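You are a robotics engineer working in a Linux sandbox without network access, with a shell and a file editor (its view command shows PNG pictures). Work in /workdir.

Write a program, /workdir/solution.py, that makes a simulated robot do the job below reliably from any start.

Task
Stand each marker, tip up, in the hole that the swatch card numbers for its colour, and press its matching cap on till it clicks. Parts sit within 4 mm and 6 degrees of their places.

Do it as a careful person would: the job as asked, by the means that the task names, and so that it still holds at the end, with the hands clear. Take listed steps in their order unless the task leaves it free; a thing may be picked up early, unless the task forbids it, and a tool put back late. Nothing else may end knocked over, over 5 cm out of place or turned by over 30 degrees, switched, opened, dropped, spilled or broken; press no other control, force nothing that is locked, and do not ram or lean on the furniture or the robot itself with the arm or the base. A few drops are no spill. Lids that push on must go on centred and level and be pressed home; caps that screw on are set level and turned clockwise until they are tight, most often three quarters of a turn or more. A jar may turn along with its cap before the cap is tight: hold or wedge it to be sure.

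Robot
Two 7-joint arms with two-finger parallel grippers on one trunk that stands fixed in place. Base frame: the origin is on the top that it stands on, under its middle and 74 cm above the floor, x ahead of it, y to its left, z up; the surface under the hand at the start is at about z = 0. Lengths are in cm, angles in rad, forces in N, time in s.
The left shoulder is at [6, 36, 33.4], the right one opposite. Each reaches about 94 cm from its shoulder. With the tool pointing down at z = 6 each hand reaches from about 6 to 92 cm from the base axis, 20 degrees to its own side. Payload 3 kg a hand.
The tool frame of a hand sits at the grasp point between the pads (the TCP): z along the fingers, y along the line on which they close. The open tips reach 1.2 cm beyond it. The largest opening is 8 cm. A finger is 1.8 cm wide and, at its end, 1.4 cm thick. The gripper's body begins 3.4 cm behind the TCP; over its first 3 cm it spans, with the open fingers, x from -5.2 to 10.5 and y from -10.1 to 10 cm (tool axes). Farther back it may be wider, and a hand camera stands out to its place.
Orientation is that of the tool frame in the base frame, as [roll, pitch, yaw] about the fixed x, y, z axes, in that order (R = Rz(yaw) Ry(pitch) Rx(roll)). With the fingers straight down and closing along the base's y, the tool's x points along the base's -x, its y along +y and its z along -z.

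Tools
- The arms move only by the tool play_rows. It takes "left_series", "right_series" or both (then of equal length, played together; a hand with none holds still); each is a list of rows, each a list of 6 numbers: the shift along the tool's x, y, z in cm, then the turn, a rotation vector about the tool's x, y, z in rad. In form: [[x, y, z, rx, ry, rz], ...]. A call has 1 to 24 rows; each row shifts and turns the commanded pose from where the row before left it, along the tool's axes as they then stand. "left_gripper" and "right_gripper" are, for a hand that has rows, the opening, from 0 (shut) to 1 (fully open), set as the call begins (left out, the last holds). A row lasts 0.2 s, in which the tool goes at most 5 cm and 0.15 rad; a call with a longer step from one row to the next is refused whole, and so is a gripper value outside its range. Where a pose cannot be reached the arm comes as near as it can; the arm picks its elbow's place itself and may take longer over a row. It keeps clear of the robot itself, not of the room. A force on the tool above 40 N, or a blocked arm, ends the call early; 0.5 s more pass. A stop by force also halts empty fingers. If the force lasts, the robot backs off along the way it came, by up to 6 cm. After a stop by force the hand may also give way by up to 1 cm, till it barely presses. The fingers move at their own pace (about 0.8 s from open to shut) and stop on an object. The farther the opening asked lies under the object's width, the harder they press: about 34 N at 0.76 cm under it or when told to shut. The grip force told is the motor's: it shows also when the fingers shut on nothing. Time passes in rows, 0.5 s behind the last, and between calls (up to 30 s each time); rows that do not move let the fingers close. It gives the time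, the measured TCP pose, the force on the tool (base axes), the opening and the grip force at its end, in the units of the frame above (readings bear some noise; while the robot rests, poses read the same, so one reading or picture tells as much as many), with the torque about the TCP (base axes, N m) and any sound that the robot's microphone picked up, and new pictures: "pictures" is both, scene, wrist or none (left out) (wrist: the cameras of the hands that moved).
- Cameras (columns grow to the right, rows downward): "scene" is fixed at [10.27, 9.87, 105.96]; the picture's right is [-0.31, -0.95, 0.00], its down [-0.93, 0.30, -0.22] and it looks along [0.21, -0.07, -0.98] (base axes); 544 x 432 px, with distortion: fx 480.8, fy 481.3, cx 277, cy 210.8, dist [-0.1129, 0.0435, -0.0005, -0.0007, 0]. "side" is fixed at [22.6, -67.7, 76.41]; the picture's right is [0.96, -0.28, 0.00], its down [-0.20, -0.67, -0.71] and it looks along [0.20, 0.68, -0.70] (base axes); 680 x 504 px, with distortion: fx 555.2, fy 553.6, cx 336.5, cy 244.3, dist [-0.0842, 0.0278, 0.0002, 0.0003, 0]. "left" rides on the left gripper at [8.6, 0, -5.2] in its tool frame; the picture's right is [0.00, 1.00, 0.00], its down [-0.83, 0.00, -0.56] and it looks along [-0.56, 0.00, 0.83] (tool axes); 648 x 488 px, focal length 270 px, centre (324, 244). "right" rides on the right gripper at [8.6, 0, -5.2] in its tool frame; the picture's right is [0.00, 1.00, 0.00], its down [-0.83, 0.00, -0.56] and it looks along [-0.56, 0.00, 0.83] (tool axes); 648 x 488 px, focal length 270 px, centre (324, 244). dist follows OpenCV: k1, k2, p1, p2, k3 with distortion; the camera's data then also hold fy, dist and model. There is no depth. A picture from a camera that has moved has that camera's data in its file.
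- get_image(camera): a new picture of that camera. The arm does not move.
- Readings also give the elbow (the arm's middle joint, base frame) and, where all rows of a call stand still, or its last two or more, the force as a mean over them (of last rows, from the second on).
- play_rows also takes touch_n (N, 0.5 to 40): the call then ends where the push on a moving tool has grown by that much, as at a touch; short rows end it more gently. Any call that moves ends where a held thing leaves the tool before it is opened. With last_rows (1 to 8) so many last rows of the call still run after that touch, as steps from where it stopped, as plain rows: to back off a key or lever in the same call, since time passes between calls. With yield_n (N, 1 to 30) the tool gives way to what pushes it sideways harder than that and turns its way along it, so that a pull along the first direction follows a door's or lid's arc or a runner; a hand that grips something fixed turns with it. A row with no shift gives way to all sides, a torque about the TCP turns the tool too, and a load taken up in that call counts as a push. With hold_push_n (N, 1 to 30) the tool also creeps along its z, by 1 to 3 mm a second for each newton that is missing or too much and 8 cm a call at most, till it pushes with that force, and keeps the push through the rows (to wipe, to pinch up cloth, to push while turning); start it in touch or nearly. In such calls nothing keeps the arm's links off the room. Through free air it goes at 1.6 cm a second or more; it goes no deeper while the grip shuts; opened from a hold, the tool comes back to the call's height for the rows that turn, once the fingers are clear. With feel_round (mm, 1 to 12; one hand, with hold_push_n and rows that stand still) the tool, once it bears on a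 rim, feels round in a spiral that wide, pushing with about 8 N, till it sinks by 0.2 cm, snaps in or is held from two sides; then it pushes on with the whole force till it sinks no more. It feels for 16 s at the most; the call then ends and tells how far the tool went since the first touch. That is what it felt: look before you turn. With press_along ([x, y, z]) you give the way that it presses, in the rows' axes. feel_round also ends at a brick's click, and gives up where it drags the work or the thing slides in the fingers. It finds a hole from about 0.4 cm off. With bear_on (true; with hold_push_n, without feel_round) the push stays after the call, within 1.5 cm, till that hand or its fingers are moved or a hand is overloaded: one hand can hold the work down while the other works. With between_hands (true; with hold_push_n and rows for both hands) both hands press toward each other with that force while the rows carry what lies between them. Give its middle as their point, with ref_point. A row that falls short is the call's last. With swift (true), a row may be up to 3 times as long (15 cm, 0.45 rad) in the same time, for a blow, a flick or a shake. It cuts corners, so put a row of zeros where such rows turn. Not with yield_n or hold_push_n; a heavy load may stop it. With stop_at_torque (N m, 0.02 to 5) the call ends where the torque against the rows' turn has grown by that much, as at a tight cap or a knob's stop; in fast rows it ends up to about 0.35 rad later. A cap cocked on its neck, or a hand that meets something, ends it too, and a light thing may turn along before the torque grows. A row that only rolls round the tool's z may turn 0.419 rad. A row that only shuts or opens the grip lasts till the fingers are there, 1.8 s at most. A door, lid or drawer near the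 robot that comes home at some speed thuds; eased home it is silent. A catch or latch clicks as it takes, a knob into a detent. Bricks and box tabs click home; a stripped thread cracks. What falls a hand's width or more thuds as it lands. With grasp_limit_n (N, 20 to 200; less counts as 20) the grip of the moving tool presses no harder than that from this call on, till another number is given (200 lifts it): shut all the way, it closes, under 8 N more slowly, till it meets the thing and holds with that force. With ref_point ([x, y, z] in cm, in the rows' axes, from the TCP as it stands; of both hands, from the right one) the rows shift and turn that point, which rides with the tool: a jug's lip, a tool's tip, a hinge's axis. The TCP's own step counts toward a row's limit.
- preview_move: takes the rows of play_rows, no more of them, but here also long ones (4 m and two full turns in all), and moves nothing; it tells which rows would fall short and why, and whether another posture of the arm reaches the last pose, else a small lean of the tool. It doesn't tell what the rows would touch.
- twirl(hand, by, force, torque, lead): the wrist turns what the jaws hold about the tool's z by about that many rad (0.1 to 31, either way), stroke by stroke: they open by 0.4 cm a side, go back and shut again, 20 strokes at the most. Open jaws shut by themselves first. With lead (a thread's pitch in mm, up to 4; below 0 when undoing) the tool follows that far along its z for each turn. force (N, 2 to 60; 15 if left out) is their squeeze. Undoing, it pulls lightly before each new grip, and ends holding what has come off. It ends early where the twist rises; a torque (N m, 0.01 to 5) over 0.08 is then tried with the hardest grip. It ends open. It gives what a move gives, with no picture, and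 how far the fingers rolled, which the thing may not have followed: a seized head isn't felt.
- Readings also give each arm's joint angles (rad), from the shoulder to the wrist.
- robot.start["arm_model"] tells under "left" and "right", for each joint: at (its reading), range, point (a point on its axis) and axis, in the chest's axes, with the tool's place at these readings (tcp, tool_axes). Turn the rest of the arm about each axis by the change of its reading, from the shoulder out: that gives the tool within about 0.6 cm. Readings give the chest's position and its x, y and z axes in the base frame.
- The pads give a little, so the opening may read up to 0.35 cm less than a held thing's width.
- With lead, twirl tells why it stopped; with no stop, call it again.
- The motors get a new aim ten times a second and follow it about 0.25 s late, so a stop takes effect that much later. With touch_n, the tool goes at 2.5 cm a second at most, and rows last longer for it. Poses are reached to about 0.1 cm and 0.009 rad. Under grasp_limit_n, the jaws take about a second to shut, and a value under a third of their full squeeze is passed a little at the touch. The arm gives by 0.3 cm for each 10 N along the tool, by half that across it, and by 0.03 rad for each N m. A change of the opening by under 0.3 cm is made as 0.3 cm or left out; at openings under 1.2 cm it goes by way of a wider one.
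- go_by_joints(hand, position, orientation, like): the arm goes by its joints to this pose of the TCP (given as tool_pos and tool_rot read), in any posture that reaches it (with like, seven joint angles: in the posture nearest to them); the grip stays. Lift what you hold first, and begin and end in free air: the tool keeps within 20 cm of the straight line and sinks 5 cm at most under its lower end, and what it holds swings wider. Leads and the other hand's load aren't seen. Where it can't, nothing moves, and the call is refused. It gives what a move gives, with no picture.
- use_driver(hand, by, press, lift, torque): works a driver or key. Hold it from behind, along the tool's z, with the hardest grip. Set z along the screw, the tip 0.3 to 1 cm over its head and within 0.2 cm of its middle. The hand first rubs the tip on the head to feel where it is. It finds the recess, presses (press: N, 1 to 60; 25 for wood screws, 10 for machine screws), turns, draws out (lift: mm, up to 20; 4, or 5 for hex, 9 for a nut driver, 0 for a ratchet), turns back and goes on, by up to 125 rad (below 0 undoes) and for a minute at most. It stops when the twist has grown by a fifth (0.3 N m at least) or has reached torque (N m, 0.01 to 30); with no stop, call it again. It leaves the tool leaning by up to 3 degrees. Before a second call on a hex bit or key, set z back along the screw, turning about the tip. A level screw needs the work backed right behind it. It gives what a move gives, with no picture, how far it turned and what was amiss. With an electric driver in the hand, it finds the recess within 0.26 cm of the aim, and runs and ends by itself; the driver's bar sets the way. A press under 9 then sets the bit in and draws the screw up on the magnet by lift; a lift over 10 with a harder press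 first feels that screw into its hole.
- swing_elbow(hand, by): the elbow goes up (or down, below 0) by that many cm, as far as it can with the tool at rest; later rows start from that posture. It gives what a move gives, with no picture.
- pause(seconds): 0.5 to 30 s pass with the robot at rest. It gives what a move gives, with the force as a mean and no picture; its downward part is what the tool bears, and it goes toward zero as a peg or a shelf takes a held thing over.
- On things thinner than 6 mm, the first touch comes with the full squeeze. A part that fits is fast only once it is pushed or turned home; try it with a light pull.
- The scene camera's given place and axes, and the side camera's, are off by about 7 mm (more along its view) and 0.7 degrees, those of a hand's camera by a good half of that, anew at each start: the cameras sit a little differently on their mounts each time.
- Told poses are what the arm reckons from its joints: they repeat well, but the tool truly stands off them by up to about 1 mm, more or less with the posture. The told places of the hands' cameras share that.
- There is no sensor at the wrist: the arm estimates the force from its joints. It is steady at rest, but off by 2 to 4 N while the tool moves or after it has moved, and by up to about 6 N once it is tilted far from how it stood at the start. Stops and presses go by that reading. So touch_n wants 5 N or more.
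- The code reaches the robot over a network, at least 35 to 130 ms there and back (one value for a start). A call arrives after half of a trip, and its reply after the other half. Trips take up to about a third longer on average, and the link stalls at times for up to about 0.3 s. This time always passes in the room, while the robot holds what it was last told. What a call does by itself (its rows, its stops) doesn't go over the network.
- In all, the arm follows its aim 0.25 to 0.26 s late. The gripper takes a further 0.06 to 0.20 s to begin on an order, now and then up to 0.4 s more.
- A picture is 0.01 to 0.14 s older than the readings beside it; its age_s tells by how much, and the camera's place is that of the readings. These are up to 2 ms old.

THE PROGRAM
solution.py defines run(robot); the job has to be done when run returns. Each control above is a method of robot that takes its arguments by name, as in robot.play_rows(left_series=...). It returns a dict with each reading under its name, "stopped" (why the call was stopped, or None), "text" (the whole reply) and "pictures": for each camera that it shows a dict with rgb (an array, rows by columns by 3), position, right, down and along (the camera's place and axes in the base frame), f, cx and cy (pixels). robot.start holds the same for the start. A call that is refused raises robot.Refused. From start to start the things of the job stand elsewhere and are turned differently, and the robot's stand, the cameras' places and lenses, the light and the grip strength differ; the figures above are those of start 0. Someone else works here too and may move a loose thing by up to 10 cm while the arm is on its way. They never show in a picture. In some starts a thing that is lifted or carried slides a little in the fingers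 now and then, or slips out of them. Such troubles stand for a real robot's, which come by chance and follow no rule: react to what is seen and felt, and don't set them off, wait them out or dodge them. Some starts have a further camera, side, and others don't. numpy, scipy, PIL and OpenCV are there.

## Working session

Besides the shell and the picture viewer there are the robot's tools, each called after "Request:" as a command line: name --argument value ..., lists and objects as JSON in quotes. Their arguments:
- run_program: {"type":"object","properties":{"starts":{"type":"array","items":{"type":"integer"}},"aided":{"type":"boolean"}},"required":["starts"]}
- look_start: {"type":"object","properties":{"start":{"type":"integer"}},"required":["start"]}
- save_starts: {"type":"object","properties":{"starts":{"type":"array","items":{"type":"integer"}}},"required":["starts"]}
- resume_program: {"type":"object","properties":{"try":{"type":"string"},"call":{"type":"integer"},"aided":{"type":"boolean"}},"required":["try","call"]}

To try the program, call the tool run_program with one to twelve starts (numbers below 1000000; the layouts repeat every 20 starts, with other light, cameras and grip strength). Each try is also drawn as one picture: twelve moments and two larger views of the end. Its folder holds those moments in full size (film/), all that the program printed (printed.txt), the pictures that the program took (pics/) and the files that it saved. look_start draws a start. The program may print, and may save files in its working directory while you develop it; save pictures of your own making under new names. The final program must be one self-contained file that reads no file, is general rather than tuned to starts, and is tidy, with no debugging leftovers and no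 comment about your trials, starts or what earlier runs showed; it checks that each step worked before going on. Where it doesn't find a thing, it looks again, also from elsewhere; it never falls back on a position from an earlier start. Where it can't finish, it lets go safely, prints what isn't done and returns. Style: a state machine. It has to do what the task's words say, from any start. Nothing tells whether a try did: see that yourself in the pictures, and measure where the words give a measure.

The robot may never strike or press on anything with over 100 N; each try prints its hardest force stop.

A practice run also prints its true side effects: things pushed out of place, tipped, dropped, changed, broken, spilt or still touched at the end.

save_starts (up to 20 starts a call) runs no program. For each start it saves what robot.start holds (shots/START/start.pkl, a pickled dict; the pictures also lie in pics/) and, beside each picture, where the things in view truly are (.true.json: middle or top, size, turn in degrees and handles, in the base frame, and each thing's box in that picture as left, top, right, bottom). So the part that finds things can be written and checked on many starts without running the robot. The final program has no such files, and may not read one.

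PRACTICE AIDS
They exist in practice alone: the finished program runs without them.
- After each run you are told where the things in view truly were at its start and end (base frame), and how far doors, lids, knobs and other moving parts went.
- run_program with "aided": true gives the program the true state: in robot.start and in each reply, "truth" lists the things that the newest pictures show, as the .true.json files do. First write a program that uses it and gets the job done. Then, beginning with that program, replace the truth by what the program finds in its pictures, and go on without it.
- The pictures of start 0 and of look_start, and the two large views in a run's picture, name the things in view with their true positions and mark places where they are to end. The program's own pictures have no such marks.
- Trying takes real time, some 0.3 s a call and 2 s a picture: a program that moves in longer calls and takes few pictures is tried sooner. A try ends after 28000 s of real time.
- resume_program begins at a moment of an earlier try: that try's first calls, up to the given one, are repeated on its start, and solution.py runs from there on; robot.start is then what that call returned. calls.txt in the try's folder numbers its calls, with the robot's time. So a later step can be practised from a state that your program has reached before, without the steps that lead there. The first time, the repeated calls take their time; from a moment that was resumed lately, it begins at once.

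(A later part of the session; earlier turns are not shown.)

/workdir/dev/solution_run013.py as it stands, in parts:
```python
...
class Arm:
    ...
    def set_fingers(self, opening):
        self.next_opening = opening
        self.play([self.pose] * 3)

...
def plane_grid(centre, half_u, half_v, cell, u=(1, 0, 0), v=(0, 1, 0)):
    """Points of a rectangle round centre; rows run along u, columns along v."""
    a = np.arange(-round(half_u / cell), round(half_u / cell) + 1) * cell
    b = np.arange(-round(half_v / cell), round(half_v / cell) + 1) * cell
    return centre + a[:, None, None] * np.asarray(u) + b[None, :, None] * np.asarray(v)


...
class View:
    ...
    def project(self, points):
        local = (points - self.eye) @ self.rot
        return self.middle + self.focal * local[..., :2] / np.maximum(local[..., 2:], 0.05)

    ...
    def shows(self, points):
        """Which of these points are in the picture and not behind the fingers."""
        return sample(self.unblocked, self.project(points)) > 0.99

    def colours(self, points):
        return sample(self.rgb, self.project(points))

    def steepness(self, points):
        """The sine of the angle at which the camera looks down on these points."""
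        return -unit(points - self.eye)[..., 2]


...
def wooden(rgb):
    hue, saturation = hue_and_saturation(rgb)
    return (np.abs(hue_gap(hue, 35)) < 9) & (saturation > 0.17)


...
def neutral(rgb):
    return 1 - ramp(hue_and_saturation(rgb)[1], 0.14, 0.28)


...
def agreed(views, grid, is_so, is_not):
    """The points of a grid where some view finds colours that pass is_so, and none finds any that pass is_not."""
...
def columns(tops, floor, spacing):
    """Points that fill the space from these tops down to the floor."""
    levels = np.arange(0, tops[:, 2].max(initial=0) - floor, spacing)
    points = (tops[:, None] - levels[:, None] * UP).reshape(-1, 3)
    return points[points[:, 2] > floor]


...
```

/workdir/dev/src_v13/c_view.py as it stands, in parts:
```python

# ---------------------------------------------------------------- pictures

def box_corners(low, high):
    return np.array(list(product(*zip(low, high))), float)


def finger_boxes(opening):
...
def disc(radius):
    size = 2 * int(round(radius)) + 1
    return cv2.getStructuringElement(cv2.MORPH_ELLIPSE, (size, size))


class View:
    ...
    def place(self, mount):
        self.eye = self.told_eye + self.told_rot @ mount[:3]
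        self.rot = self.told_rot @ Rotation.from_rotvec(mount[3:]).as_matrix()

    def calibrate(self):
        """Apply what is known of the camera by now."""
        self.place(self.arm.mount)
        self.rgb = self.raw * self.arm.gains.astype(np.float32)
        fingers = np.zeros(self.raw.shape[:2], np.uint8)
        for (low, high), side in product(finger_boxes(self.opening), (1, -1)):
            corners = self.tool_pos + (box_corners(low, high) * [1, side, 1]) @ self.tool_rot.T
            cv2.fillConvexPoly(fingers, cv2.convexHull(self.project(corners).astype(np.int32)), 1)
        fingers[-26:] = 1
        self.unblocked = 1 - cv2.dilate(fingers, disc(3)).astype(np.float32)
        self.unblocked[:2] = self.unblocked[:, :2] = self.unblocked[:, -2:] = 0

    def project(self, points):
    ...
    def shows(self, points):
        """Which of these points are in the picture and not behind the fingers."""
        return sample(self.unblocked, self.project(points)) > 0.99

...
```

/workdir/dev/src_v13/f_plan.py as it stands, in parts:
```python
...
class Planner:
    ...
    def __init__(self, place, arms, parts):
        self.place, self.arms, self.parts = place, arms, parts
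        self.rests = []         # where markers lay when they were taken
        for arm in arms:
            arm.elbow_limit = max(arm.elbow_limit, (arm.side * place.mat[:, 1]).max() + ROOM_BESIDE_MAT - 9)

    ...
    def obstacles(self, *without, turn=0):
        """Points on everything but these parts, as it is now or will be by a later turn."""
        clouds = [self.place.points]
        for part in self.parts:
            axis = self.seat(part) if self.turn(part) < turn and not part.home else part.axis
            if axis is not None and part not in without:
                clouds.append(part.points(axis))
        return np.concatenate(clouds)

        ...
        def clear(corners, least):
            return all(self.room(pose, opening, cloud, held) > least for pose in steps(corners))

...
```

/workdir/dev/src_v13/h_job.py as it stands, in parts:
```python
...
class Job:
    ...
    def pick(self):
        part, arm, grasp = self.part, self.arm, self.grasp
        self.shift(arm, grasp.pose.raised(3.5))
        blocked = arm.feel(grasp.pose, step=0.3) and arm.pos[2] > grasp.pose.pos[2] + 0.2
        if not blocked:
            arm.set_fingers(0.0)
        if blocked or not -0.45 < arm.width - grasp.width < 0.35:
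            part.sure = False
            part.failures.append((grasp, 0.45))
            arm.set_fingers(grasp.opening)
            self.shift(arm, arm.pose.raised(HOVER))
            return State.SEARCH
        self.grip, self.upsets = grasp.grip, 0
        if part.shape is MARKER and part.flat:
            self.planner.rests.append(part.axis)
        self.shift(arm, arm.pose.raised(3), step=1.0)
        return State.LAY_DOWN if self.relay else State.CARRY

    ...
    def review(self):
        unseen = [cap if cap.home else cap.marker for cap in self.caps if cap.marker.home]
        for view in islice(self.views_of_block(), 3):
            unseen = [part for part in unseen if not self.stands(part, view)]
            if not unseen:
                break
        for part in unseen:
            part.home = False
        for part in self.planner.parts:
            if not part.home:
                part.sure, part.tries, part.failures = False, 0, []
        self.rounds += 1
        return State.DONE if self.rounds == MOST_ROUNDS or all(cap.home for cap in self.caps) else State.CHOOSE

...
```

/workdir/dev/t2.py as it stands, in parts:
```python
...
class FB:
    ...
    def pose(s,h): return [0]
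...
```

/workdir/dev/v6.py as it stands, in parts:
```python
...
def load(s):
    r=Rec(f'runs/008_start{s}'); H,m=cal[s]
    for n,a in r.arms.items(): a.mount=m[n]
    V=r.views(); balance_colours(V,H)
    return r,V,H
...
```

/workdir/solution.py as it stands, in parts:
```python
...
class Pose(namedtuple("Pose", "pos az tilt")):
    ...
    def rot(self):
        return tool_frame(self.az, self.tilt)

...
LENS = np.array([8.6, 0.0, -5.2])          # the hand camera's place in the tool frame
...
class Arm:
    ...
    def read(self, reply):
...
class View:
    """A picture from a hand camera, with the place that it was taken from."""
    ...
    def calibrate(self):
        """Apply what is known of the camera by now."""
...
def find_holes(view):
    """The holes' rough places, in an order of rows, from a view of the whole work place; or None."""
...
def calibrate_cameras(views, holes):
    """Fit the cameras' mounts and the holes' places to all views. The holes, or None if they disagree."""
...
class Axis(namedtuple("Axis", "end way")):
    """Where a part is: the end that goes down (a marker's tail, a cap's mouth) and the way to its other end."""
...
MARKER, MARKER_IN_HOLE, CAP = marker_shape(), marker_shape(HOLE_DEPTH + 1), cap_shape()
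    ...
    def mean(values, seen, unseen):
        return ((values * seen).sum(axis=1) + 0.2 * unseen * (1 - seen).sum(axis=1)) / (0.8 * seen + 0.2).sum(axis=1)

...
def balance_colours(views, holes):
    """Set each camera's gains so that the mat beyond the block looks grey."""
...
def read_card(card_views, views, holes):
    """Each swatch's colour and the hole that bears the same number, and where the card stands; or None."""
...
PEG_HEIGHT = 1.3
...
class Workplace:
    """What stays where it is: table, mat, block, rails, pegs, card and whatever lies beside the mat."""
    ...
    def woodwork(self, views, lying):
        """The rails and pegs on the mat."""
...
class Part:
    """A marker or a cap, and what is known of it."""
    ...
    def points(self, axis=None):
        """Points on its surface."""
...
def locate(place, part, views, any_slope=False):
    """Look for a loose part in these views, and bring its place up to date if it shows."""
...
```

```bash
cd /workdir && cat dev/rec.py dev/trace.py dev/replay.py dev/odd.py | head -150; awk '{print $4}' runs/013_start76/calls.txt | sort | uniq -c; cat runs/013_start76/printed.txt | head
```

```text
# ---- practice only: records every call
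import pickle as _pickle, time as _time, traceback as _tb
class _Recorder:
    def __init__(s, robot):
        s._r=robot; s.Refused=robot.Refused; s.start=robot.start; s.log=[('start',{},s._slim(robot.start))]; s.truth=robot.start.get('truth')
    def _slim(s,rep):
        d=dict(rep); d['pictures']={c:{k:v for k,v in p.items() if k!='rgb'} for c,p in rep.get('pictures',{}).items()}
        return d
    def __getattr__(s,name):
        f=getattr(s._r,name)
        def call(**kw):
            try: rep=f(**kw)
            except s.Refused as e:
                s.log.append((name,kw,{'refused':str(e)})); print('REFUSED',name,e); raise
            s.log.append((name,kw,s._slim(rep)))
            if rep.get('truth') is not None: s.truth=rep['truth']
            return rep
        return call
_run=run
def run(robot):
    r=_Recorder(robot); t=_time.time(); c=_time.process_time()
    try: _run(r)
    except Exception: print(_tb.format_exc())
    finally:
        _pickle.dump(r.log,open('log.pkl','wb')); print('calls',len(r.log),'wall',round(_time.time()-t),'cpu',round(_time.process_time()-c))

# ---- practice only: trace
_T=open('trace.txt','w',buffering=1); _N='teal blue green yellow orange red pink violet'.split(); _H=(183,228,108,52,22,1,339,276); _R=[None]
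np.set_printoptions(precision=2,suppress=True,linewidth=250)
def _k(p): return min(range(8),key=lambda i:abs(hue_gap(p.colour.hue,_H[i])))
def _nm(p): return '-' if p is None else p.shape.name[0]+_N[_k(p)]
def _log(*a): print('%4d %5.0f'%(len(_R[0].log)-1,next((l[2]['t'] for l in _R[0].log[::-1] if l[2].get('t') is not None),0)),*a,file=_T)
def _err(p,ax):
    T=[t for t in (_R[0].truth or []) if t['name']==('broad marker' if p.shape is MARKER else 'marker cap')]
    if not T or ax is None: return ''
    c=ax.at(p.shape.length/2); t=min(T,key=lambda t:np.linalg.norm(c-t['centre']))
    return 'err %s tilt %.0f/%s'%(c-t['centre'],np.degrees(np.arccos(abs(ax.way[2]))),t.get('tilt'))
def _F(p): return '(%.1f,%.1f,%.1f az%.0f t%.0f)'%(*p.pos,p.az,p.tilt)
def _wrap_state(name):
    f=getattr(Job,name)
    def g(s):
        _R[0]=s.arms[0].robot; _R[0].job=s; c=_time.process_time()
        try: r=f(s)
        except (Interrupted,_R[0].Refused):
            _log(name.upper(),_nm(s.part),'INTERRUPTED',[(a.stopped,_F(a.pose),a.width) for a in s.arms],_tb.format_exc().split('\n')[-6].strip()); raise
        x=''
        if name=='choose' and r is State.APPROACH: x='%s %s open %.1f st %.1f %s'%(s.arm.name,_F(s.grasp.pose),s.grasp.opening,-s.grasp.grip.end@s.grasp.grip.way,'RELAY' if s.relay else '')
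        if name in('pick','stand','press','carry','lay_down','tamp'): x='w %.2f %s'%(s.arm.width,'click' if s.part.clicked else '')
        if name=='search': x='sure %s flat %s at %s %s'%(s.part.sure,s.part.flat,s.part.axis and s.part.axis.at(s.part.shape.length/2),_err(s.part,s.part.axis))
        if name=='survey' and s.planner: x='unsure %s worst %s'%([_nm(p) for p in s.markers+s.caps if not p.sure],s.place.middle)
        _log(name.upper(),_nm(s.part),'->',r.name,x,'cpu %.0f'%(_time.process_time()-c)); return r
    setattr(Job,name,g)
for _s in State:
    if _s is not State.DONE: _wrap_state(_s.name.lower())
def _wrap_fit(name):
    f=globals()[name]
    def g(part,view,*a,**k):
        r=f(part,view,*a,**k); ax=r[0]
        if name=='fit_held':
            d=ax.end-a[0].end; ax=ax.from_frame(view.tool_pos,view.tool_rot); x='dend %s dang %.1f'%(d,np.degrees(np.linalg.norm(r[0].way-a[0].way)))
        elif name=='fit_resting': x='moved %s like %.2f'%(ax.at(3.)-part.axis.at(3.),likeness(view,part.shape,part.colour,*ax)[0])
        else: x='end %s top %s'%(ax.end,ax.at(part.shape.length))
        _log('   ',name,_nm(part),'sup %.2f'%r[1],x,_err(part,ax)); return r
    globals()[name]=g
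for _n in('fit_resting','fit_held','fit_standing'): _wrap_fit(_n)
_feel=Arm.feel
def _f2(s,pose,force=6.0,step=0.5):
    r=_feel(s,pose,force,step); _log('    feel',force,'touch' if r else 'free','left',s.pos-pose.pos,'F',s.force,'click' if s.clicked and force>6 else '',s.stopped if s.stopped and 'as much as was asked' not in str(s.stopped) else ''); return r
Arm.feel=_f2

_play=Arm.play
def _p2(s,poses,**o):
    r=_play(s,poses,**o)
    if not r and 'touch_n' not in o: _log('    PLAY FAILED',s.name,s.stopped,_F(poses[-1]),'at',_F(s.pose),'F',s.force,'w',s.width)
    return r
Arm.play=_p2
# replays a recorded run with the program that made it: G,job=replay(name,call)
import pickle,glob,os,cv2,numpy as np
np.set_printoptions(precision=2,suppress=True,linewidth=200)
class Stop(BaseException): pass
class Replay:
    class Refused(Exception): pass
    def __init__(s,d,upto):
        s.log=pickle.load(open(d+'/log.pkl','rb')); s.start=s.log[0][2]; s.i=0; s.upto=upto; s.n=0
        s.fs=sorted((f for f in glob.glob(d+'/pics/*.png') if not os.path.basename(f).startswith('000_')),key=lambda f:int(os.path.basename(f).split('_')[0]))
    def __getattr__(s,name):
        def call(**kw):
            s.i+=1
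            if s.i>s.upto: raise Stop
            n,k,rep=s.log[s.i]; assert n==name,(s.i,n,name)
            if 'refused' in rep: raise s.Refused(rep['refused'])
            if name=='get_image':
                rep=dict(rep); c=kw['camera']; rep['pictures']={c:dict(rep['pictures'][c],rgb=cv2.imread(s.fs[s.n])[...,::-1].copy())}; s.n+=1
            return rep
        return call
def replay(name,upto):
    d='/workdir/runs/'+name; src=open(d+'/solution.py').read().split('# ---- practice only')[0]; G={}; exec(src,G)
    job=G['Job'](Replay(d,upto))
    try: job.run()
    except Stop: pass
    N='teal blue green yellow orange red pink violet'.split(); H=(183,228,108,52,22,1,339,276)
    job.by={p.shape.name[0]+N[min(range(8),key=lambda i:abs(G['hue_gap'](p.colour.hue,H[i])))]:p for p in job.markers+job.caps}
    return G,job
# prints the irregular lines of traces
import sys,re,pickle,collections
for d in sys.argv[1:]:
    L=open(d+'/trace.txt').read().split('\n'); print('==',d,collections.Counter(l.split()[2] for l in L if len(l.split())>2 and l.split()[2].isupper()))
    prev=''
    for i,l in enumerate(L):
        w=l.split()
        if len(w)<3: continue
        odd=any(k in l for k in('FAULT','INTERRUPTED','FAILED','SEARCH','TAMP','RECOVER','stopped','unsure','REVIEW')) or re.search(r'(STAND|PRESS|CARRY) \w+ -> LAY|APPROACH \w+ -> CHOOSE',l)
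        m=re.search(r'sup ([\d.]+)',l)
        if m and float(m[1])<0.55: odd=True
        m=re.search(r'dend \[(.*?)\] dang ([\d.]+)',l)
        if m and (float(m[2])>3.5 or max(abs(float(x)) for x in m[1].split())>0.35): odd=True
        m=re.search(r'tilt (\d+)/(\d+)',l)
        if m and abs(int(m[1])-min(int(m[2]),180-int(m[2])))>3: odd=True
        if 'feel 6.0 touch' in l and 'feel 6' in L[i+1] : odd=True
        if 'feel 33' in l: odd=True
        if odd: print(l[:200])
     88 get_image
     59 go_by_joints
    412 play_rows
```

```bash
cd /workdir && sed -n 286,330p runs/013_start67/calls.txt | tr '\n' ';' && python3 - <<'E'
import cv2,numpy as np
d='/workdir/runs/013_start67/pics/'
ims=[cv2.imread(d+n+'_right.png') for n in ('057','327','343','351','368','394')]
for im,n in zip(ims,('057','327','343','351','368','394')): cv2.putText(im,n,(5,25),0,0.8,(0,255,255),2)
cv2.imwrite('/workdir/dev/m1.png',np.vstack([np.hstack(ims[:3]),np.hstack(ims[3:])]))
E
```

```text
286 490.9 s play_rows;287 492.2 s play_rows;288 492.3 s get_image;289 493.3 s play_rows;290 496.2 s play_rows;291 497.4 s play_rows;292 498.7 s play_rows;293 501.2 s play_rows;294 505.7 s play_rows;295 506.8 s play_rows;296 509.9 s play_rows;297 511.3 s play_rows;298 512.9 s play_rows;299 513.9 s play_rows;300 516.2 s play_rows;301 517.3 s go_by_joints;302 518.3 s play_rows;303 518.3 s get_image;304 519.4 s play_rows;305 522.1 s play_rows;306 523.3 s play_rows;307 524.4 s play_rows;308 525.8 s play_rows;309 530.2 s play_rows;310 530.2 s get_image;311 533.1 s play_rows;312 533.1 s get_image;313 536.5 s play_rows;314 537.9 s play_rows;315 537.9 s get_image;316 538.9 s play_rows;317 541.5 s play_rows;318 542.6 s play_rows;319 543.8 s play_rows;320 545.0 s play_rows;321 549.4 s play_rows;322 549.4 s get_image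;323 552.2 s play_rows;324 552.3 s get_image;325 555.4 s play_rows;326 556.7 s play_rows;327 556.8 s get_image;328 557.8 s play_rows;329 560.6 s play_rows;330 561.7 s play_rows;
```

View /workdir/dev/m1.png

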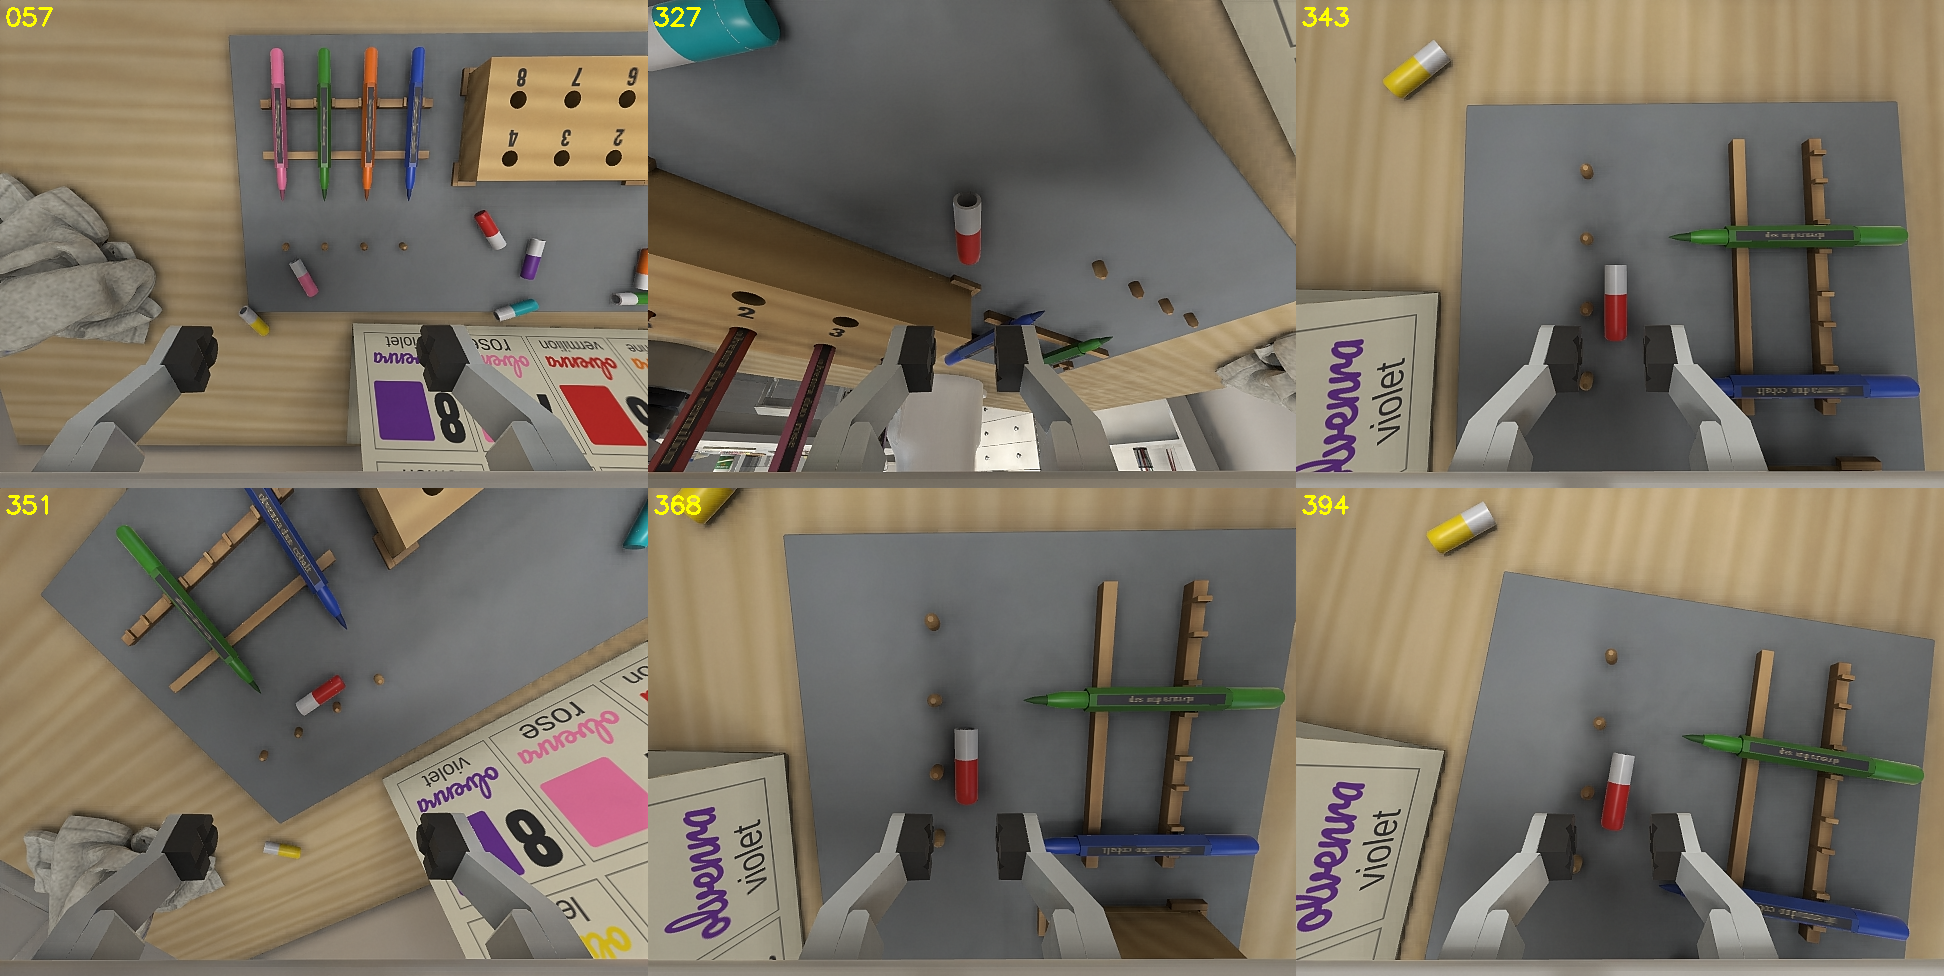

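```bash
cd /workdir && export OMP_NUM_THREADS=1 && cat > dev/s1.py <<'E'
# the survey of any run, rebuilt from its saved pictures alone
import glob,json,os,sys,pickle
exec(open('/workdir/solution.py').read().split('# ---- practice only')[0])
np.set_printoptions(precision=2,suppress=True,linewidth=200)
class FakeArm:
    def __init__(s,n): s.name=n; s.mount=np.zeros(6); s.gains=np.ones(3); s.width=8.0
    def picture(s): return s.pic
CAM=np.array([[0,1,0],[-0.83,0,-0.56],[-0.56,0,0.83]]).T; CAM=Rotation.from_matrix(CAM).as_matrix()
def view_of(arms,f,width=8.0):
    d=json.load(open(f[:-4]+'.json')); a=arms['left' if 'left' in f else 'right']; d['rgb']=cv2.imread(f)[...,::-1].copy(); a.pic=d
    a.rot=Rotation.from_matrix(np.column_stack([d['right'],d['down'],d['along']])).as_matrix()@CAM.T; a.pos=np.array(d['position'])-a.rot@LENS; a.width=width
    return View(a)
def survey_of(run):
    fs=sorted((f for f in glob.glob(f'/workdir/runs/{run}/pics/*.png') if not os.path.basename(f).startswith('000_')),key=lambda f:int(os.path.basename(f).split('_')[0]))
    arms={n:FakeArm(n) for n in('left','right')}; V=[view_of(arms,f) for f in fs[:13]]
    cards=[V[1],V[7]]; views=[v for v in V if v not in cards]
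    holes=calibrate_cameras(views,find_holes(V[0])); balance_colours(views,holes)
    for v in cards: v.calibrate()
    card=read_card(cards,views,holes); W=Workplace(views,holes,card)
    M=[Part(MARKER,c,h) for c,h in zip(card.colours,card.holes)]; K=[Part(CAP,m.colour,m.hole,m) for m in M]
    cache_f=f'/workdir/dev/cache/{run}.pkl'
    if os.path.exists(cache_f):
        for p,a in zip(M+K,pickle.load(open(cache_f,'rb'))): p.axis=a and Axis(*a)
    else:
        for p in M+K: locate(W,p,views+cards)
        os.makedirs('/workdir/dev/cache',exist_ok=True); pickle.dump([p.axis and tuple(p.axis) for p in M+K],open(cache_f,'wb'))
    lying=np.concatenate([p.points() for p in M+K if p.axis])
    return W,views,cards,M,K,lying,arms,fs
def pegs_of(W,views,lying):
    P=W.woodwork(views,lying); top=P[np.abs(P[:,2]-W.mat_z-PEG_HEIGHT)<0.01]
    return P,(top.reshape(-1,8,3).mean(axis=1)-W.middle)@W.axes.T
if __name__=='__main__':
    for run in sys.argv[1:]:
        W,views,cards,M,K,lying,arms,fs=survey_of(run); P,pegs=pegs_of(W,views,lying)
        print(run,len(pegs),' '.join('(%.1f,%.1f)'%tuple(p) for p in pegs[np.argsort(pegs[:,1])]),flush=True)
E
(python3 dev/s1.py 013_start{67,60,62,65,68,69} > dev/s1a.txt 2>&1 & python3 dev/s1.py 013_start{71,73,74,75,76,79} > dev/s1b.txt 2>&1; wait; cat dev/s1a.txt dev/s1b.txt)
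```

```text
013_start67 9 (12.0,-28.9) (11.9,-24.4) (11.9,-15.4) (3.1,-10.5) (3.3,10.7) (12.0,15.7) (12.0,20.2) (12.0,24.7) (12.0,29.2)
013_start60 10 (11.9,-28.7) (11.9,-24.3) (11.9,-19.9) (12.0,-15.4) (3.2,-10.5) (3.2,10.8) (11.9,15.6) (12.0,20.1) (12.0,24.6) (12.0,29.1)
013_start62 9 (11.9,-28.9) (11.9,-24.4) (12.0,-19.9) (11.9,-15.4) (3.0,10.7) (12.0,15.6) (12.0,20.1) (12.1,24.7) (12.0,29.2)
013_start65 9 (11.9,-28.9) (12.0,-24.4) (11.9,-19.9) (11.9,-15.4) (3.0,-10.4) (11.9,15.6) (12.0,20.2) (11.9,24.7) (11.9,29.2)
013_start68 9 (11.9,-28.9) (11.9,-24.3) (11.9,-19.9) (11.9,-15.4) (3.1,10.8) (12.0,15.6) (12.0,20.1) (12.0,24.6) (11.9,29.1)
013_start69 10 (11.9,-28.9) (12.0,-24.4) (11.9,-19.9) (11.9,-15.4) (3.1,-10.5) (3.2,10.8) (12.0,15.6) (11.9,20.1) (11.9,24.7) (12.0,29.1)
013_start71 10 (11.9,-28.8) (11.9,-24.4) (11.9,-19.9) (11.9,-15.4) (3.1,-10.5) (3.1,10.8) (11.9,15.7) (12.0,20.1) (12.0,24.6) (12.0,29.1)
013_start73 9 (11.9,-28.8) (11.9,-24.3) (11.9,-19.8) (11.9,-15.3) (3.2,10.7) (11.9,15.6) (12.0,20.1) (12.0,24.6) (12.0,29.1)
013_start74 10 (11.9,-28.9) (11.9,-24.4) (11.9,-19.9) (11.9,-15.4) (3.2,-10.5) (3.0,10.7) (12.0,15.5) (11.9,20.1) (11.9,24.6) (11.9,29.1)
013_start75 10 (12.0,-28.8) (11.9,-24.3) (11.9,-19.8) (11.9,-15.4) (3.0,-10.4) (3.1,10.8) (12.0,15.6) (12.0,20.2) (11.9,24.7) (12.0,29.2)
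013_start76 10 (11.9,-28.8) (11.9,-24.4) (11.9,-19.9) (12.0,-15.4) (3.1,-10.5) (3.3,10.8) (11.9,15.6) (12.0,20.1) (12.0,24.6) (11.9,29.1)
013_start79 9 (11.9,-28.8) (11.9,-24.3) (11.9,-19.9) (12.0,-15.3) (3.1,10.7) (12.0,15.6) (11.9,20.1) (11.9,24.6) (12.0,29.1)
```

```bash
cd /workdir && export OMP_NUM_THREADS=1 && cat > dev/s2.py <<'E'
exec(open('/workdir/dev/s1.py').read().split("if __name__")[0])
W,views,cards,M,K,lying,arms,fs=survey_of(sys.argv[1])
rows=[]
for y in (-24.4,-19.9):
    c=W.middle+np.array([11.9,y])@W.axes; c[2]=W.mat_z+0.7
    g=plane_grid(c,2.1,2.1,0.15,*W.axes); r1=[];r2=[]
    for v in views:
        seen=v.shows(g)&(v.steepness(g)>0.55); rgb=v.colours(g)
        r1.append(np.clip(rgb[...,::-1]*(0.3+0.7*seen[...,None]),0,255)); m=np.zeros_like(rgb); m[...,1]=255*(seen&wooden(rgb)); m[...,2]=255*(seen&(neutral(rgb)>0.8)); r2.append(m)
    a=agreed(views,g,wooden,lambda rgb:neutral(rgb)>0.8); r1.append(np.dstack([a*255]*3)); r2.append(np.dstack([cv2.morphologyEx(a,cv2.MORPH_OPEN,np.ones((2,2)))*255]*3))
    rows+=[np.hstack(r1),np.hstack(r2)]
cv2.imwrite('/workdir/dev/m1.png',cv2.resize(np.vstack(rows).astype(np.uint8),None,fx=5,fy=5,interpolation=cv2.INTER_NEAREST))
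E
python3 dev/s2.py 013_start67
```

```text
(no output)
```

View /workdir/dev/m1.png

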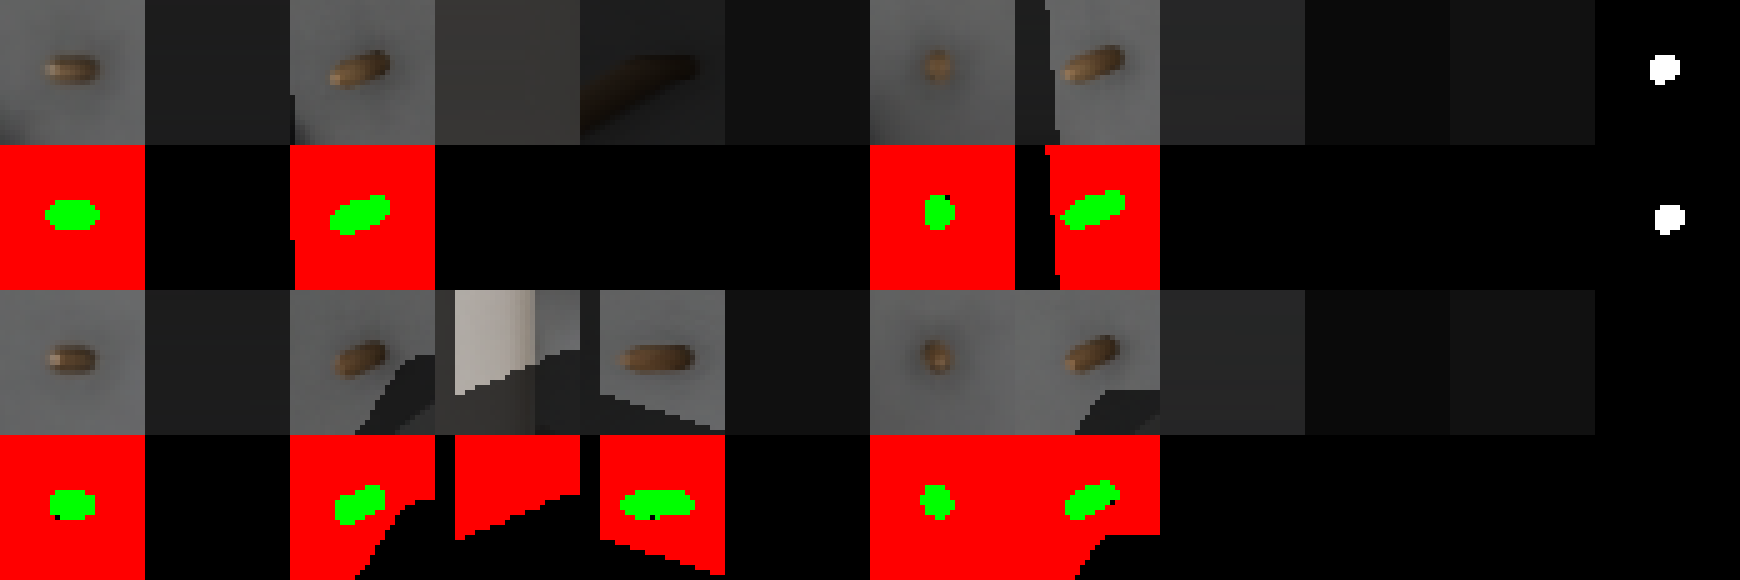

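```bash
cd /workdir && export OMP_NUM_THREADS=1 && cat > dev/s3.py <<'E'
exec(open('/workdir/dev/s1.py').read().split("if __name__")[0])
W,views,cards,M,K,lying,arms,fs=survey_of(sys.argv[1])
c=W.middle+np.array([11.9,-19.9])@W.axes; c[2]=W.mat_z+0.7
ims=[]
for v in (views[3],views[8]):
    im=np.clip(v.rgb[...,::-1]*(0.6+0.4*v.unblocked[...,None]),0,255).astype(np.uint8).copy(); cv2.circle(im,tuple(v.project(c).astype(int)),8,(0,255,255),1); ims.append(im)
cv2.imwrite('/workdir/dev/m1.png',np.hstack(ims))
E
python3 dev/s3.py 013_start67
```

```text
(no output)
```

View /workdir/dev/m1.png

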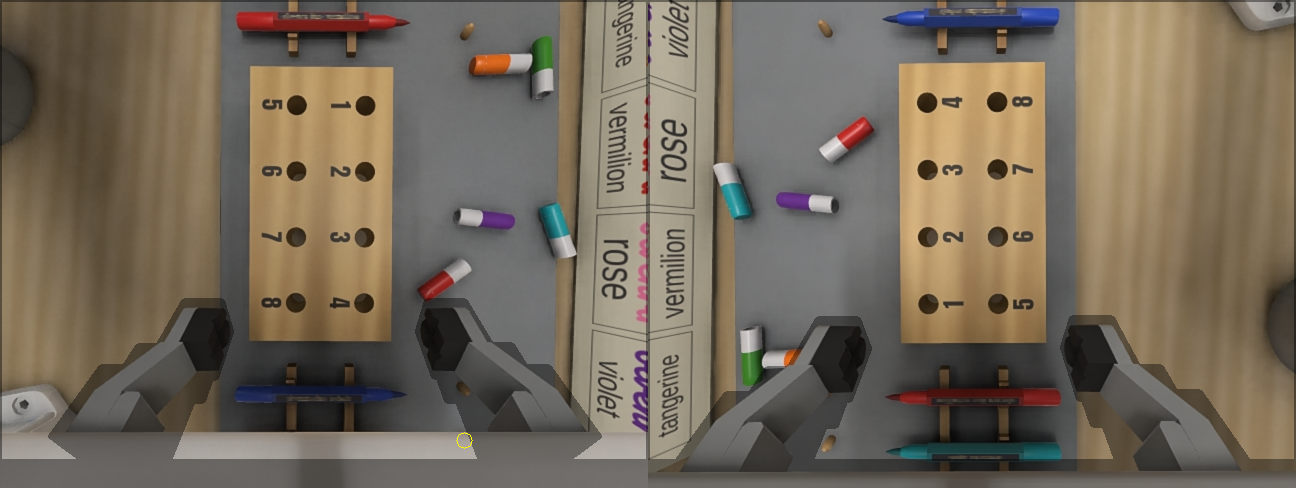

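```bash
cd /workdir && export OMP_NUM_THREADS=1 && cat > dev/s4.py <<'E'
exec(open('/workdir/dev/s1.py').read().split("if __name__")[0])
for run in sys.argv[1:]:
    W,views,cards,M,K,lying,arms,fs=survey_of(run)
    for n,a in arms.items():
        G=np.array([cv2.imread(f,0) for f in fs if n in f][:30],np.float32)
        out=[]
        v=next(v for v in views if v.arm is a)
        for col in (20,324,628):
            g=np.median(np.abs(np.diff(G[:,400:,col-15:col+15].mean(axis=2),axis=1)),axis=0); out.append(400+int(g.argmax()))
        e=v.project(v.tool_pos+np.array([[2.15,y,-3.25] for y in(-7,0,7)])@v.tool_rot.T)
        print(run,n,out,e[:,1].round(0),e[:,0].round(0),a.mount[:3],flush=True)
E
(python3 dev/s4.py 013_start{67,60,62,65,68,69} > dev/s1a.txt 2>&1 & python3 dev/s4.py 013_start{71,73,74,75,76,79} > dev/s1b.txt 2>&1; wait; cat dev/s1a.txt dev/s1b.txt)
```

```text
013_start67 left [432, 431, 431] [409. 408. 408.] [ 17. 326. 634.] [-0.06  0.49 -0.87]
013_start67 right [472, 471, 470] [448. 447. 445.] [-21. 311. 646.] [ 0.29 -0.   -0.43]
013_start60 left [485, 426, 486] [467. 466. 465.] [-48. 336. 715.] [-0.24  0.14  0.3 ]
013_start60 right [434, 414, 479] [508. 509. 511.] [-87. 328. 742.] [-0.09 -0.21  0.66]
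013_start62 left [444, 445, 446] [424. 425. 426.] [ 27. 335. 644.] [-0.26  0.1  -0.87]
013_start62 right [457, 433, 418] [472. 474. 475.] [-75. 308. 680.] [0.17 0.   0.21]
013_start65 left [483, 403, 420] [476. 478. 480.] [-44. 311. 670.] [ 0.25 -0.37 -0.03]
013_start65 right [400, 459, 406] [538. 533. 528.] [-124.  339.  787.] [-0.27 -0.21  1.1 ]
013_start68 left [481, 484, 416] [461. 464. 467.] [-37. 315. 669.] [ 0.17 -0.15 -0.1 ]
013_start68 right [485, 484, 484] [464. 463. 462.] [-10. 328. 661.] [-0.15 -0.35 -0.39]
013_start69 left [472, 486, 486] [468. 466. 464.] [-44. 315. 671.] [ 0.18 -0.11 -0.06]
013_start69 right [486, 486, 485] [462. 462. 462.] [-30. 335. 700.] [-0.23  0.05  0.06]
013_start71 left [485, 400, 472] [494. 493. 492.] [-57. 330. 716.] [-0.1  -0.28  0.36]
013_start71 right [461, 460, 460] [439. 438. 437.] [  5. 336. 667.] [-0.24  0.16 -0.48]
013_start73 left [486, 439, 486] [505. 503. 502.] [-65. 332. 722.] [-0.18 -0.39  0.46]
013_start73 right [433, 401, 486] [473. 475. 476.] [-20. 338. 696.] [-0.29 -0.26 -0.04]
013_start74 left [476, 408, 435] [503. 507. 511.] [-76. 354. 785.] [-0.53 -0.03  0.84]
013_start74 right [456, 455, 453] [431. 430. 429.] [-23. 310. 649.] [ 0.35  0.38 -0.39]
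013_start75 left [477, 402, 415] [475. 473. 472.] [-40. 336. 716.] [-0.19 -0.03  0.26]
013_start75 right [485, 420, 432] [533. 529. 525.] [-105.  335.  765.] [-0.22 -0.33  0.89]
013_start76 left [441, 408, 449] [530. 528. 526.] [-167.  317.  794.] [0.08 0.13 1.27]
013_start76 right [458, 458, 458] [435. 433. 432.] [-38. 305. 641.] [ 0.32  0.32 -0.33]
013_start79 left [482, 484, 486] [463. 465. 467.] [-26. 321. 664.] [-0.01 -0.23 -0.24]
013_start79 right [475, 475, 475] [454. 454. 455.] [-37. 336. 710.] [-0.24  0.32  0.17]
```

```bash
cd /workdir && export OMP_NUM_THREADS=1 && python3 - <<'E'
def sub(p,a,b):
    s=open(p).read(); assert s.count(a)==1,(p,a,s.count(a)); open(p,'w').write(s.replace(a,b))
sub('src/c_view.py','''# ---------------------------------------------------------------- pictures

''','''# ---------------------------------------------------------------- pictures

BODY_EDGE = np.array([(2.15, -8, -3.4), (2.15, 8, -3.4)])    # of the gripper, at the bottom of the picture


''')
sub('src/c_view.py','''        fingers = np.zeros(self.raw.shape[:2], np.uint8)
''','''        hand = np.zeros(self.raw.shape[:2], np.uint8)
''')
sub('src/c_view.py','''            cv2.fillConvexPoly(fingers, cv2.convexHull(self.project(corners).astype(np.int32)), 1)
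        fingers[-26:] = 1
        self.unblocked = 1 - cv2.dilate(fingers, disc(3)).astype(np.float32)
        self.unblocked[:2] = self.unblocked[:, :2] = self.unblocked[:, -2:] = 0
''','''            cv2.fillConvexPoly(hand, cv2.convexHull(self.project(corners).astype(np.int32)), 1)
        hand[int(self.project(self.tool_pos + BODY_EDGE @ self.tool_rot.T)[:, 1].min()):] = 1
        self.unblocked = 1 - cv2.dilate(hand, disc(3)).astype(np.float32)
        self.unblocked[:2] = self.unblocked[-2:] = self.unblocked[:, :2] = self.unblocked[:, -2:] = 0
''')
sub('src/c_view.py','"""Which of these points are in the picture and not behind the fingers."""','"""Which of these points are in the picture and not behind the hand."""')
sub('src/f_plan.py','''        self.rests = []         # where markers lay when they were taken
''','''        self.rests = []         # where markers lay when they were taken
        self.snags = []         # points where the fingers met something that the map lacks
''')
sub('src/f_plan.py','clouds = [self.place.points]\n','clouds = [self.place.points, *self.snags]\n')
sub('src/h_job.py','''        if not blocked:
            arm.set_fingers(0.0)
''','''        if not blocked:
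            arm.set_fingers(0.0)
        elif any(np.linalg.norm(grasp.pose.pos - old.pose.pos) < 1.5 for old, _ in part.failures):
            # Stopped here once before, so something is in the way of one of the fingers.
            tips = np.array([(0, side * (grasp.opening / 2 + 0.7), 1.2) for side in (1, -1)])
            self.planner.snags.append(columns(arm.pos + tips @ arm.rot.T, self.place.table_z, 0.45))
''')
sub('src/h_job.py','''                part.sure, part.tries, part.failures = False, 0, []
''','''                part.sure, part.tries, part.failures = False, 0, []
        self.planner.snags.clear()
''')
E
dev/build.sh && rm -f dev/cache/013_start67.pkl && (python3 dev/s1.py 013_start{67,60,62,65,68,69} > dev/s1a.txt 2>&1 & python3 dev/s1.py 013_start{71,73,74,75,76,79} > dev/s1b.txt 2>&1; wait; cat dev/s1a.txt dev/s1b.txt)
```

```text
1995 solution.py
013_start67 10 (12.0,-28.9) (11.9,-24.4) (11.9,-19.9) (11.9,-15.4) (3.1,-10.5) (3.3,10.7) (12.0,15.7) (12.0,20.2) (12.0,24.7) (12.0,29.2)
013_start60 10 (11.9,-28.7) (11.9,-24.3) (11.9,-19.9) (12.0,-15.4) (3.2,-10.5) (3.2,10.8) (11.9,15.6) (12.0,20.1) (12.0,24.6) (12.0,29.1)
013_start62 9 (11.9,-28.9) (11.9,-24.4) (12.0,-19.9) (11.9,-15.4) (3.0,10.7) (12.0,15.6) (12.0,20.1) (12.1,24.7) (12.0,29.2)
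013_start65 9 (11.9,-28.9) (12.0,-24.4) (11.9,-19.9) (11.9,-15.4) (3.0,-10.4) (11.9,15.6) (12.0,20.2) (11.9,24.7) (11.9,29.2)
013_start68 9 (11.9,-28.9) (11.9,-24.3) (11.9,-19.9) (11.9,-15.4) (3.1,10.8) (12.0,15.6) (12.0,20.1) (12.0,24.6) (11.9,29.1)
013_start69 10 (11.9,-28.9) (12.0,-24.4) (11.9,-19.9) (11.9,-15.4) (3.1,-10.5) (3.2,10.8) (12.0,15.6) (11.9,20.1) (11.9,24.7) (12.0,29.1)
013_start71 10 (11.9,-28.8) (11.9,-24.4) (12.0,-19.8) (11.9,-15.4) (3.1,-10.5) (3.1,10.8) (11.9,15.7) (12.0,20.1) (12.0,24.6) (12.0,29.1)
013_start73 9 (11.9,-28.8) (11.9,-24.3) (11.9,-19.8) (11.9,-15.3) (3.2,10.7) (11.9,15.6) (12.0,20.1) (12.0,24.6) (12.0,29.1)
013_start74 10 (11.9,-28.9) (11.9,-24.4) (11.9,-19.9) (11.9,-15.4) (3.2,-10.5) (3.0,10.7) (12.0,15.5) (11.9,20.1) (11.9,24.6) (11.9,29.1)
013_start75 10 (12.0,-28.8) (11.9,-24.3) (11.9,-19.8) (11.9,-15.4) (3.0,-10.4) (3.1,10.8) (12.0,15.6) (12.0,20.2) (11.9,24.7) (12.0,29.2)
013_start76 10 (11.9,-28.8) (11.9,-24.4) (11.9,-19.9) (12.0,-15.4) (3.1,-10.5) (3.3,10.8) (11.9,15.6) (12.0,20.1) (12.0,24.6) (11.9,29.1)
013_start79 9 (11.9,-28.8) (11.9,-24.3) (11.9,-19.9) (12.0,-15.3) (3.1,10.7) (12.0,15.6) (11.9,20.1) (11.9,24.6) (12.0,29.1)
```

```bash
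cd /workdir && cat > dev/seq.py <<'E'
# the course of a run without a trace, from where its pictures were taken: A approach, S search, L line-up/confirm, B block view
import glob,json,os,sys,numpy as np
from scipy.spatial.transform import Rotation
CAM=Rotation.from_matrix(np.array([[0,1,0],[-0.83,0,-0.56],[-0.56,0,0.83]]).T).as_matrix()
def course(run):
    calls=[l.split() for l in open(f'/workdir/runs/{run}/calls.txt')]; imgs=[c for c in calls if c[-1]=='get_image']
    fs=[f for f in sorted(glob.glob(f'/workdir/runs/{run}/pics/*.json'),key=lambda f:int(os.path.basename(f).split('_')[0])) if not os.path.basename(f).startswith('000')]
    out=[]
    for c,f in list(zip(imgs,fs))[13:]:
        d=json.load(open(f)); R=np.column_stack([d['right'],d['down'],d['along']])@CAM.T; p=np.array(d['position'])-R@[8.6,0,-5.2]
        tilt=np.degrees(np.arctan2(R[2,0],-R[2,2]))
        k='L' if tilt<-35 else 'A' if p[2]<14.5 else 'B' if -17<tilt<-9 else 'S'
        out.append((k,int(c[0]),os.path.basename(f)[:-5],p))
    return out
if __name__=='__main__':
    for run in sys.argv[1:]:
        o=course(run); s=''
        for (k,c,n,p),prev in zip(o,[('-',0)]+o):
            if k=='A' or k!=prev[0] and k in 'SB': s+=' '+k+n.split('_')[0]+n.split('_')[1][0]+('(%.0f,%.0f)'%tuple(p[:2]) if k=='A' else '')
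            else: s+=k.lower()+(str(c-prev[1]) if k=='L' and prev[0]=='L' and c-prev[1] not in(2,5,7) else '')
        print(run[4:],s.replace('lll ','. '))
E
python3 dev/seq.py 013_start{76,68,79}
```

```text
start76  S092rs A110l(30,15). A138r(30,-20). A167l(28,24). A195r(28,-30). A222l(40,3)lll8ll13 A261l(44,7). A285l(46,25) A303l(39,7) A305l(39,6). A331l(39,36) A344l(37,32). A371r(30,-16). A398l(30,20). A422l(28,28). S448rs A470r(28,-25). A493r(44,-2). A516r(42,20)lll8 A540r(45,-30). A568l(45,34) A582l(43,30). B607l
start68  S094lsss A124r(47,-18) A146l(30,15). A173r(30,-21). A201l(28,24)lll23l S276lss A299l(27,24). A326r(28,-30). A351r(43,-30). A379l(43,36). A402l(35,1) A419l(39,3) S427ls A432l(39,3) S443ls A448l(42,1) A461l(39,2) S472ls A477l(39,2). A506r(43,-4) A526l(43,22). A555r(30,-16). A581l(30,19). A605r(28,-25). A630l(28,29). A657r(39,-9). A684l(43,29) S694lss A702l(37,31). A729r(45,-14) A745r(45,-30). A772l(48,7) A787l(43,28). B811l
start79  S086lsss A124l(35,10). A152r(35,-26). A180l(33,19)lll8 A210r(33,-34). A234r(50,7)lll14ll8l A292r(43,-4) B300l A304l(44,-4) S307ls A312l(46,-4). A339l(35,27). A362l(40,-3) A377l(41,21). A403l(47,-26) A426r(40,-26). A453r(35,-21). A478l(35,14). A503r(33,-30). A528l(33,24). A552l(46,4) A566l(44,6). A590l(50,13) A614r(44,-4). A636r(53,-34) A652r(40,-33) A654r(39,-33). A680l(30,31) A692l(47,27) S701ls A709l(43,12) A725l(40,12). B747l
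```

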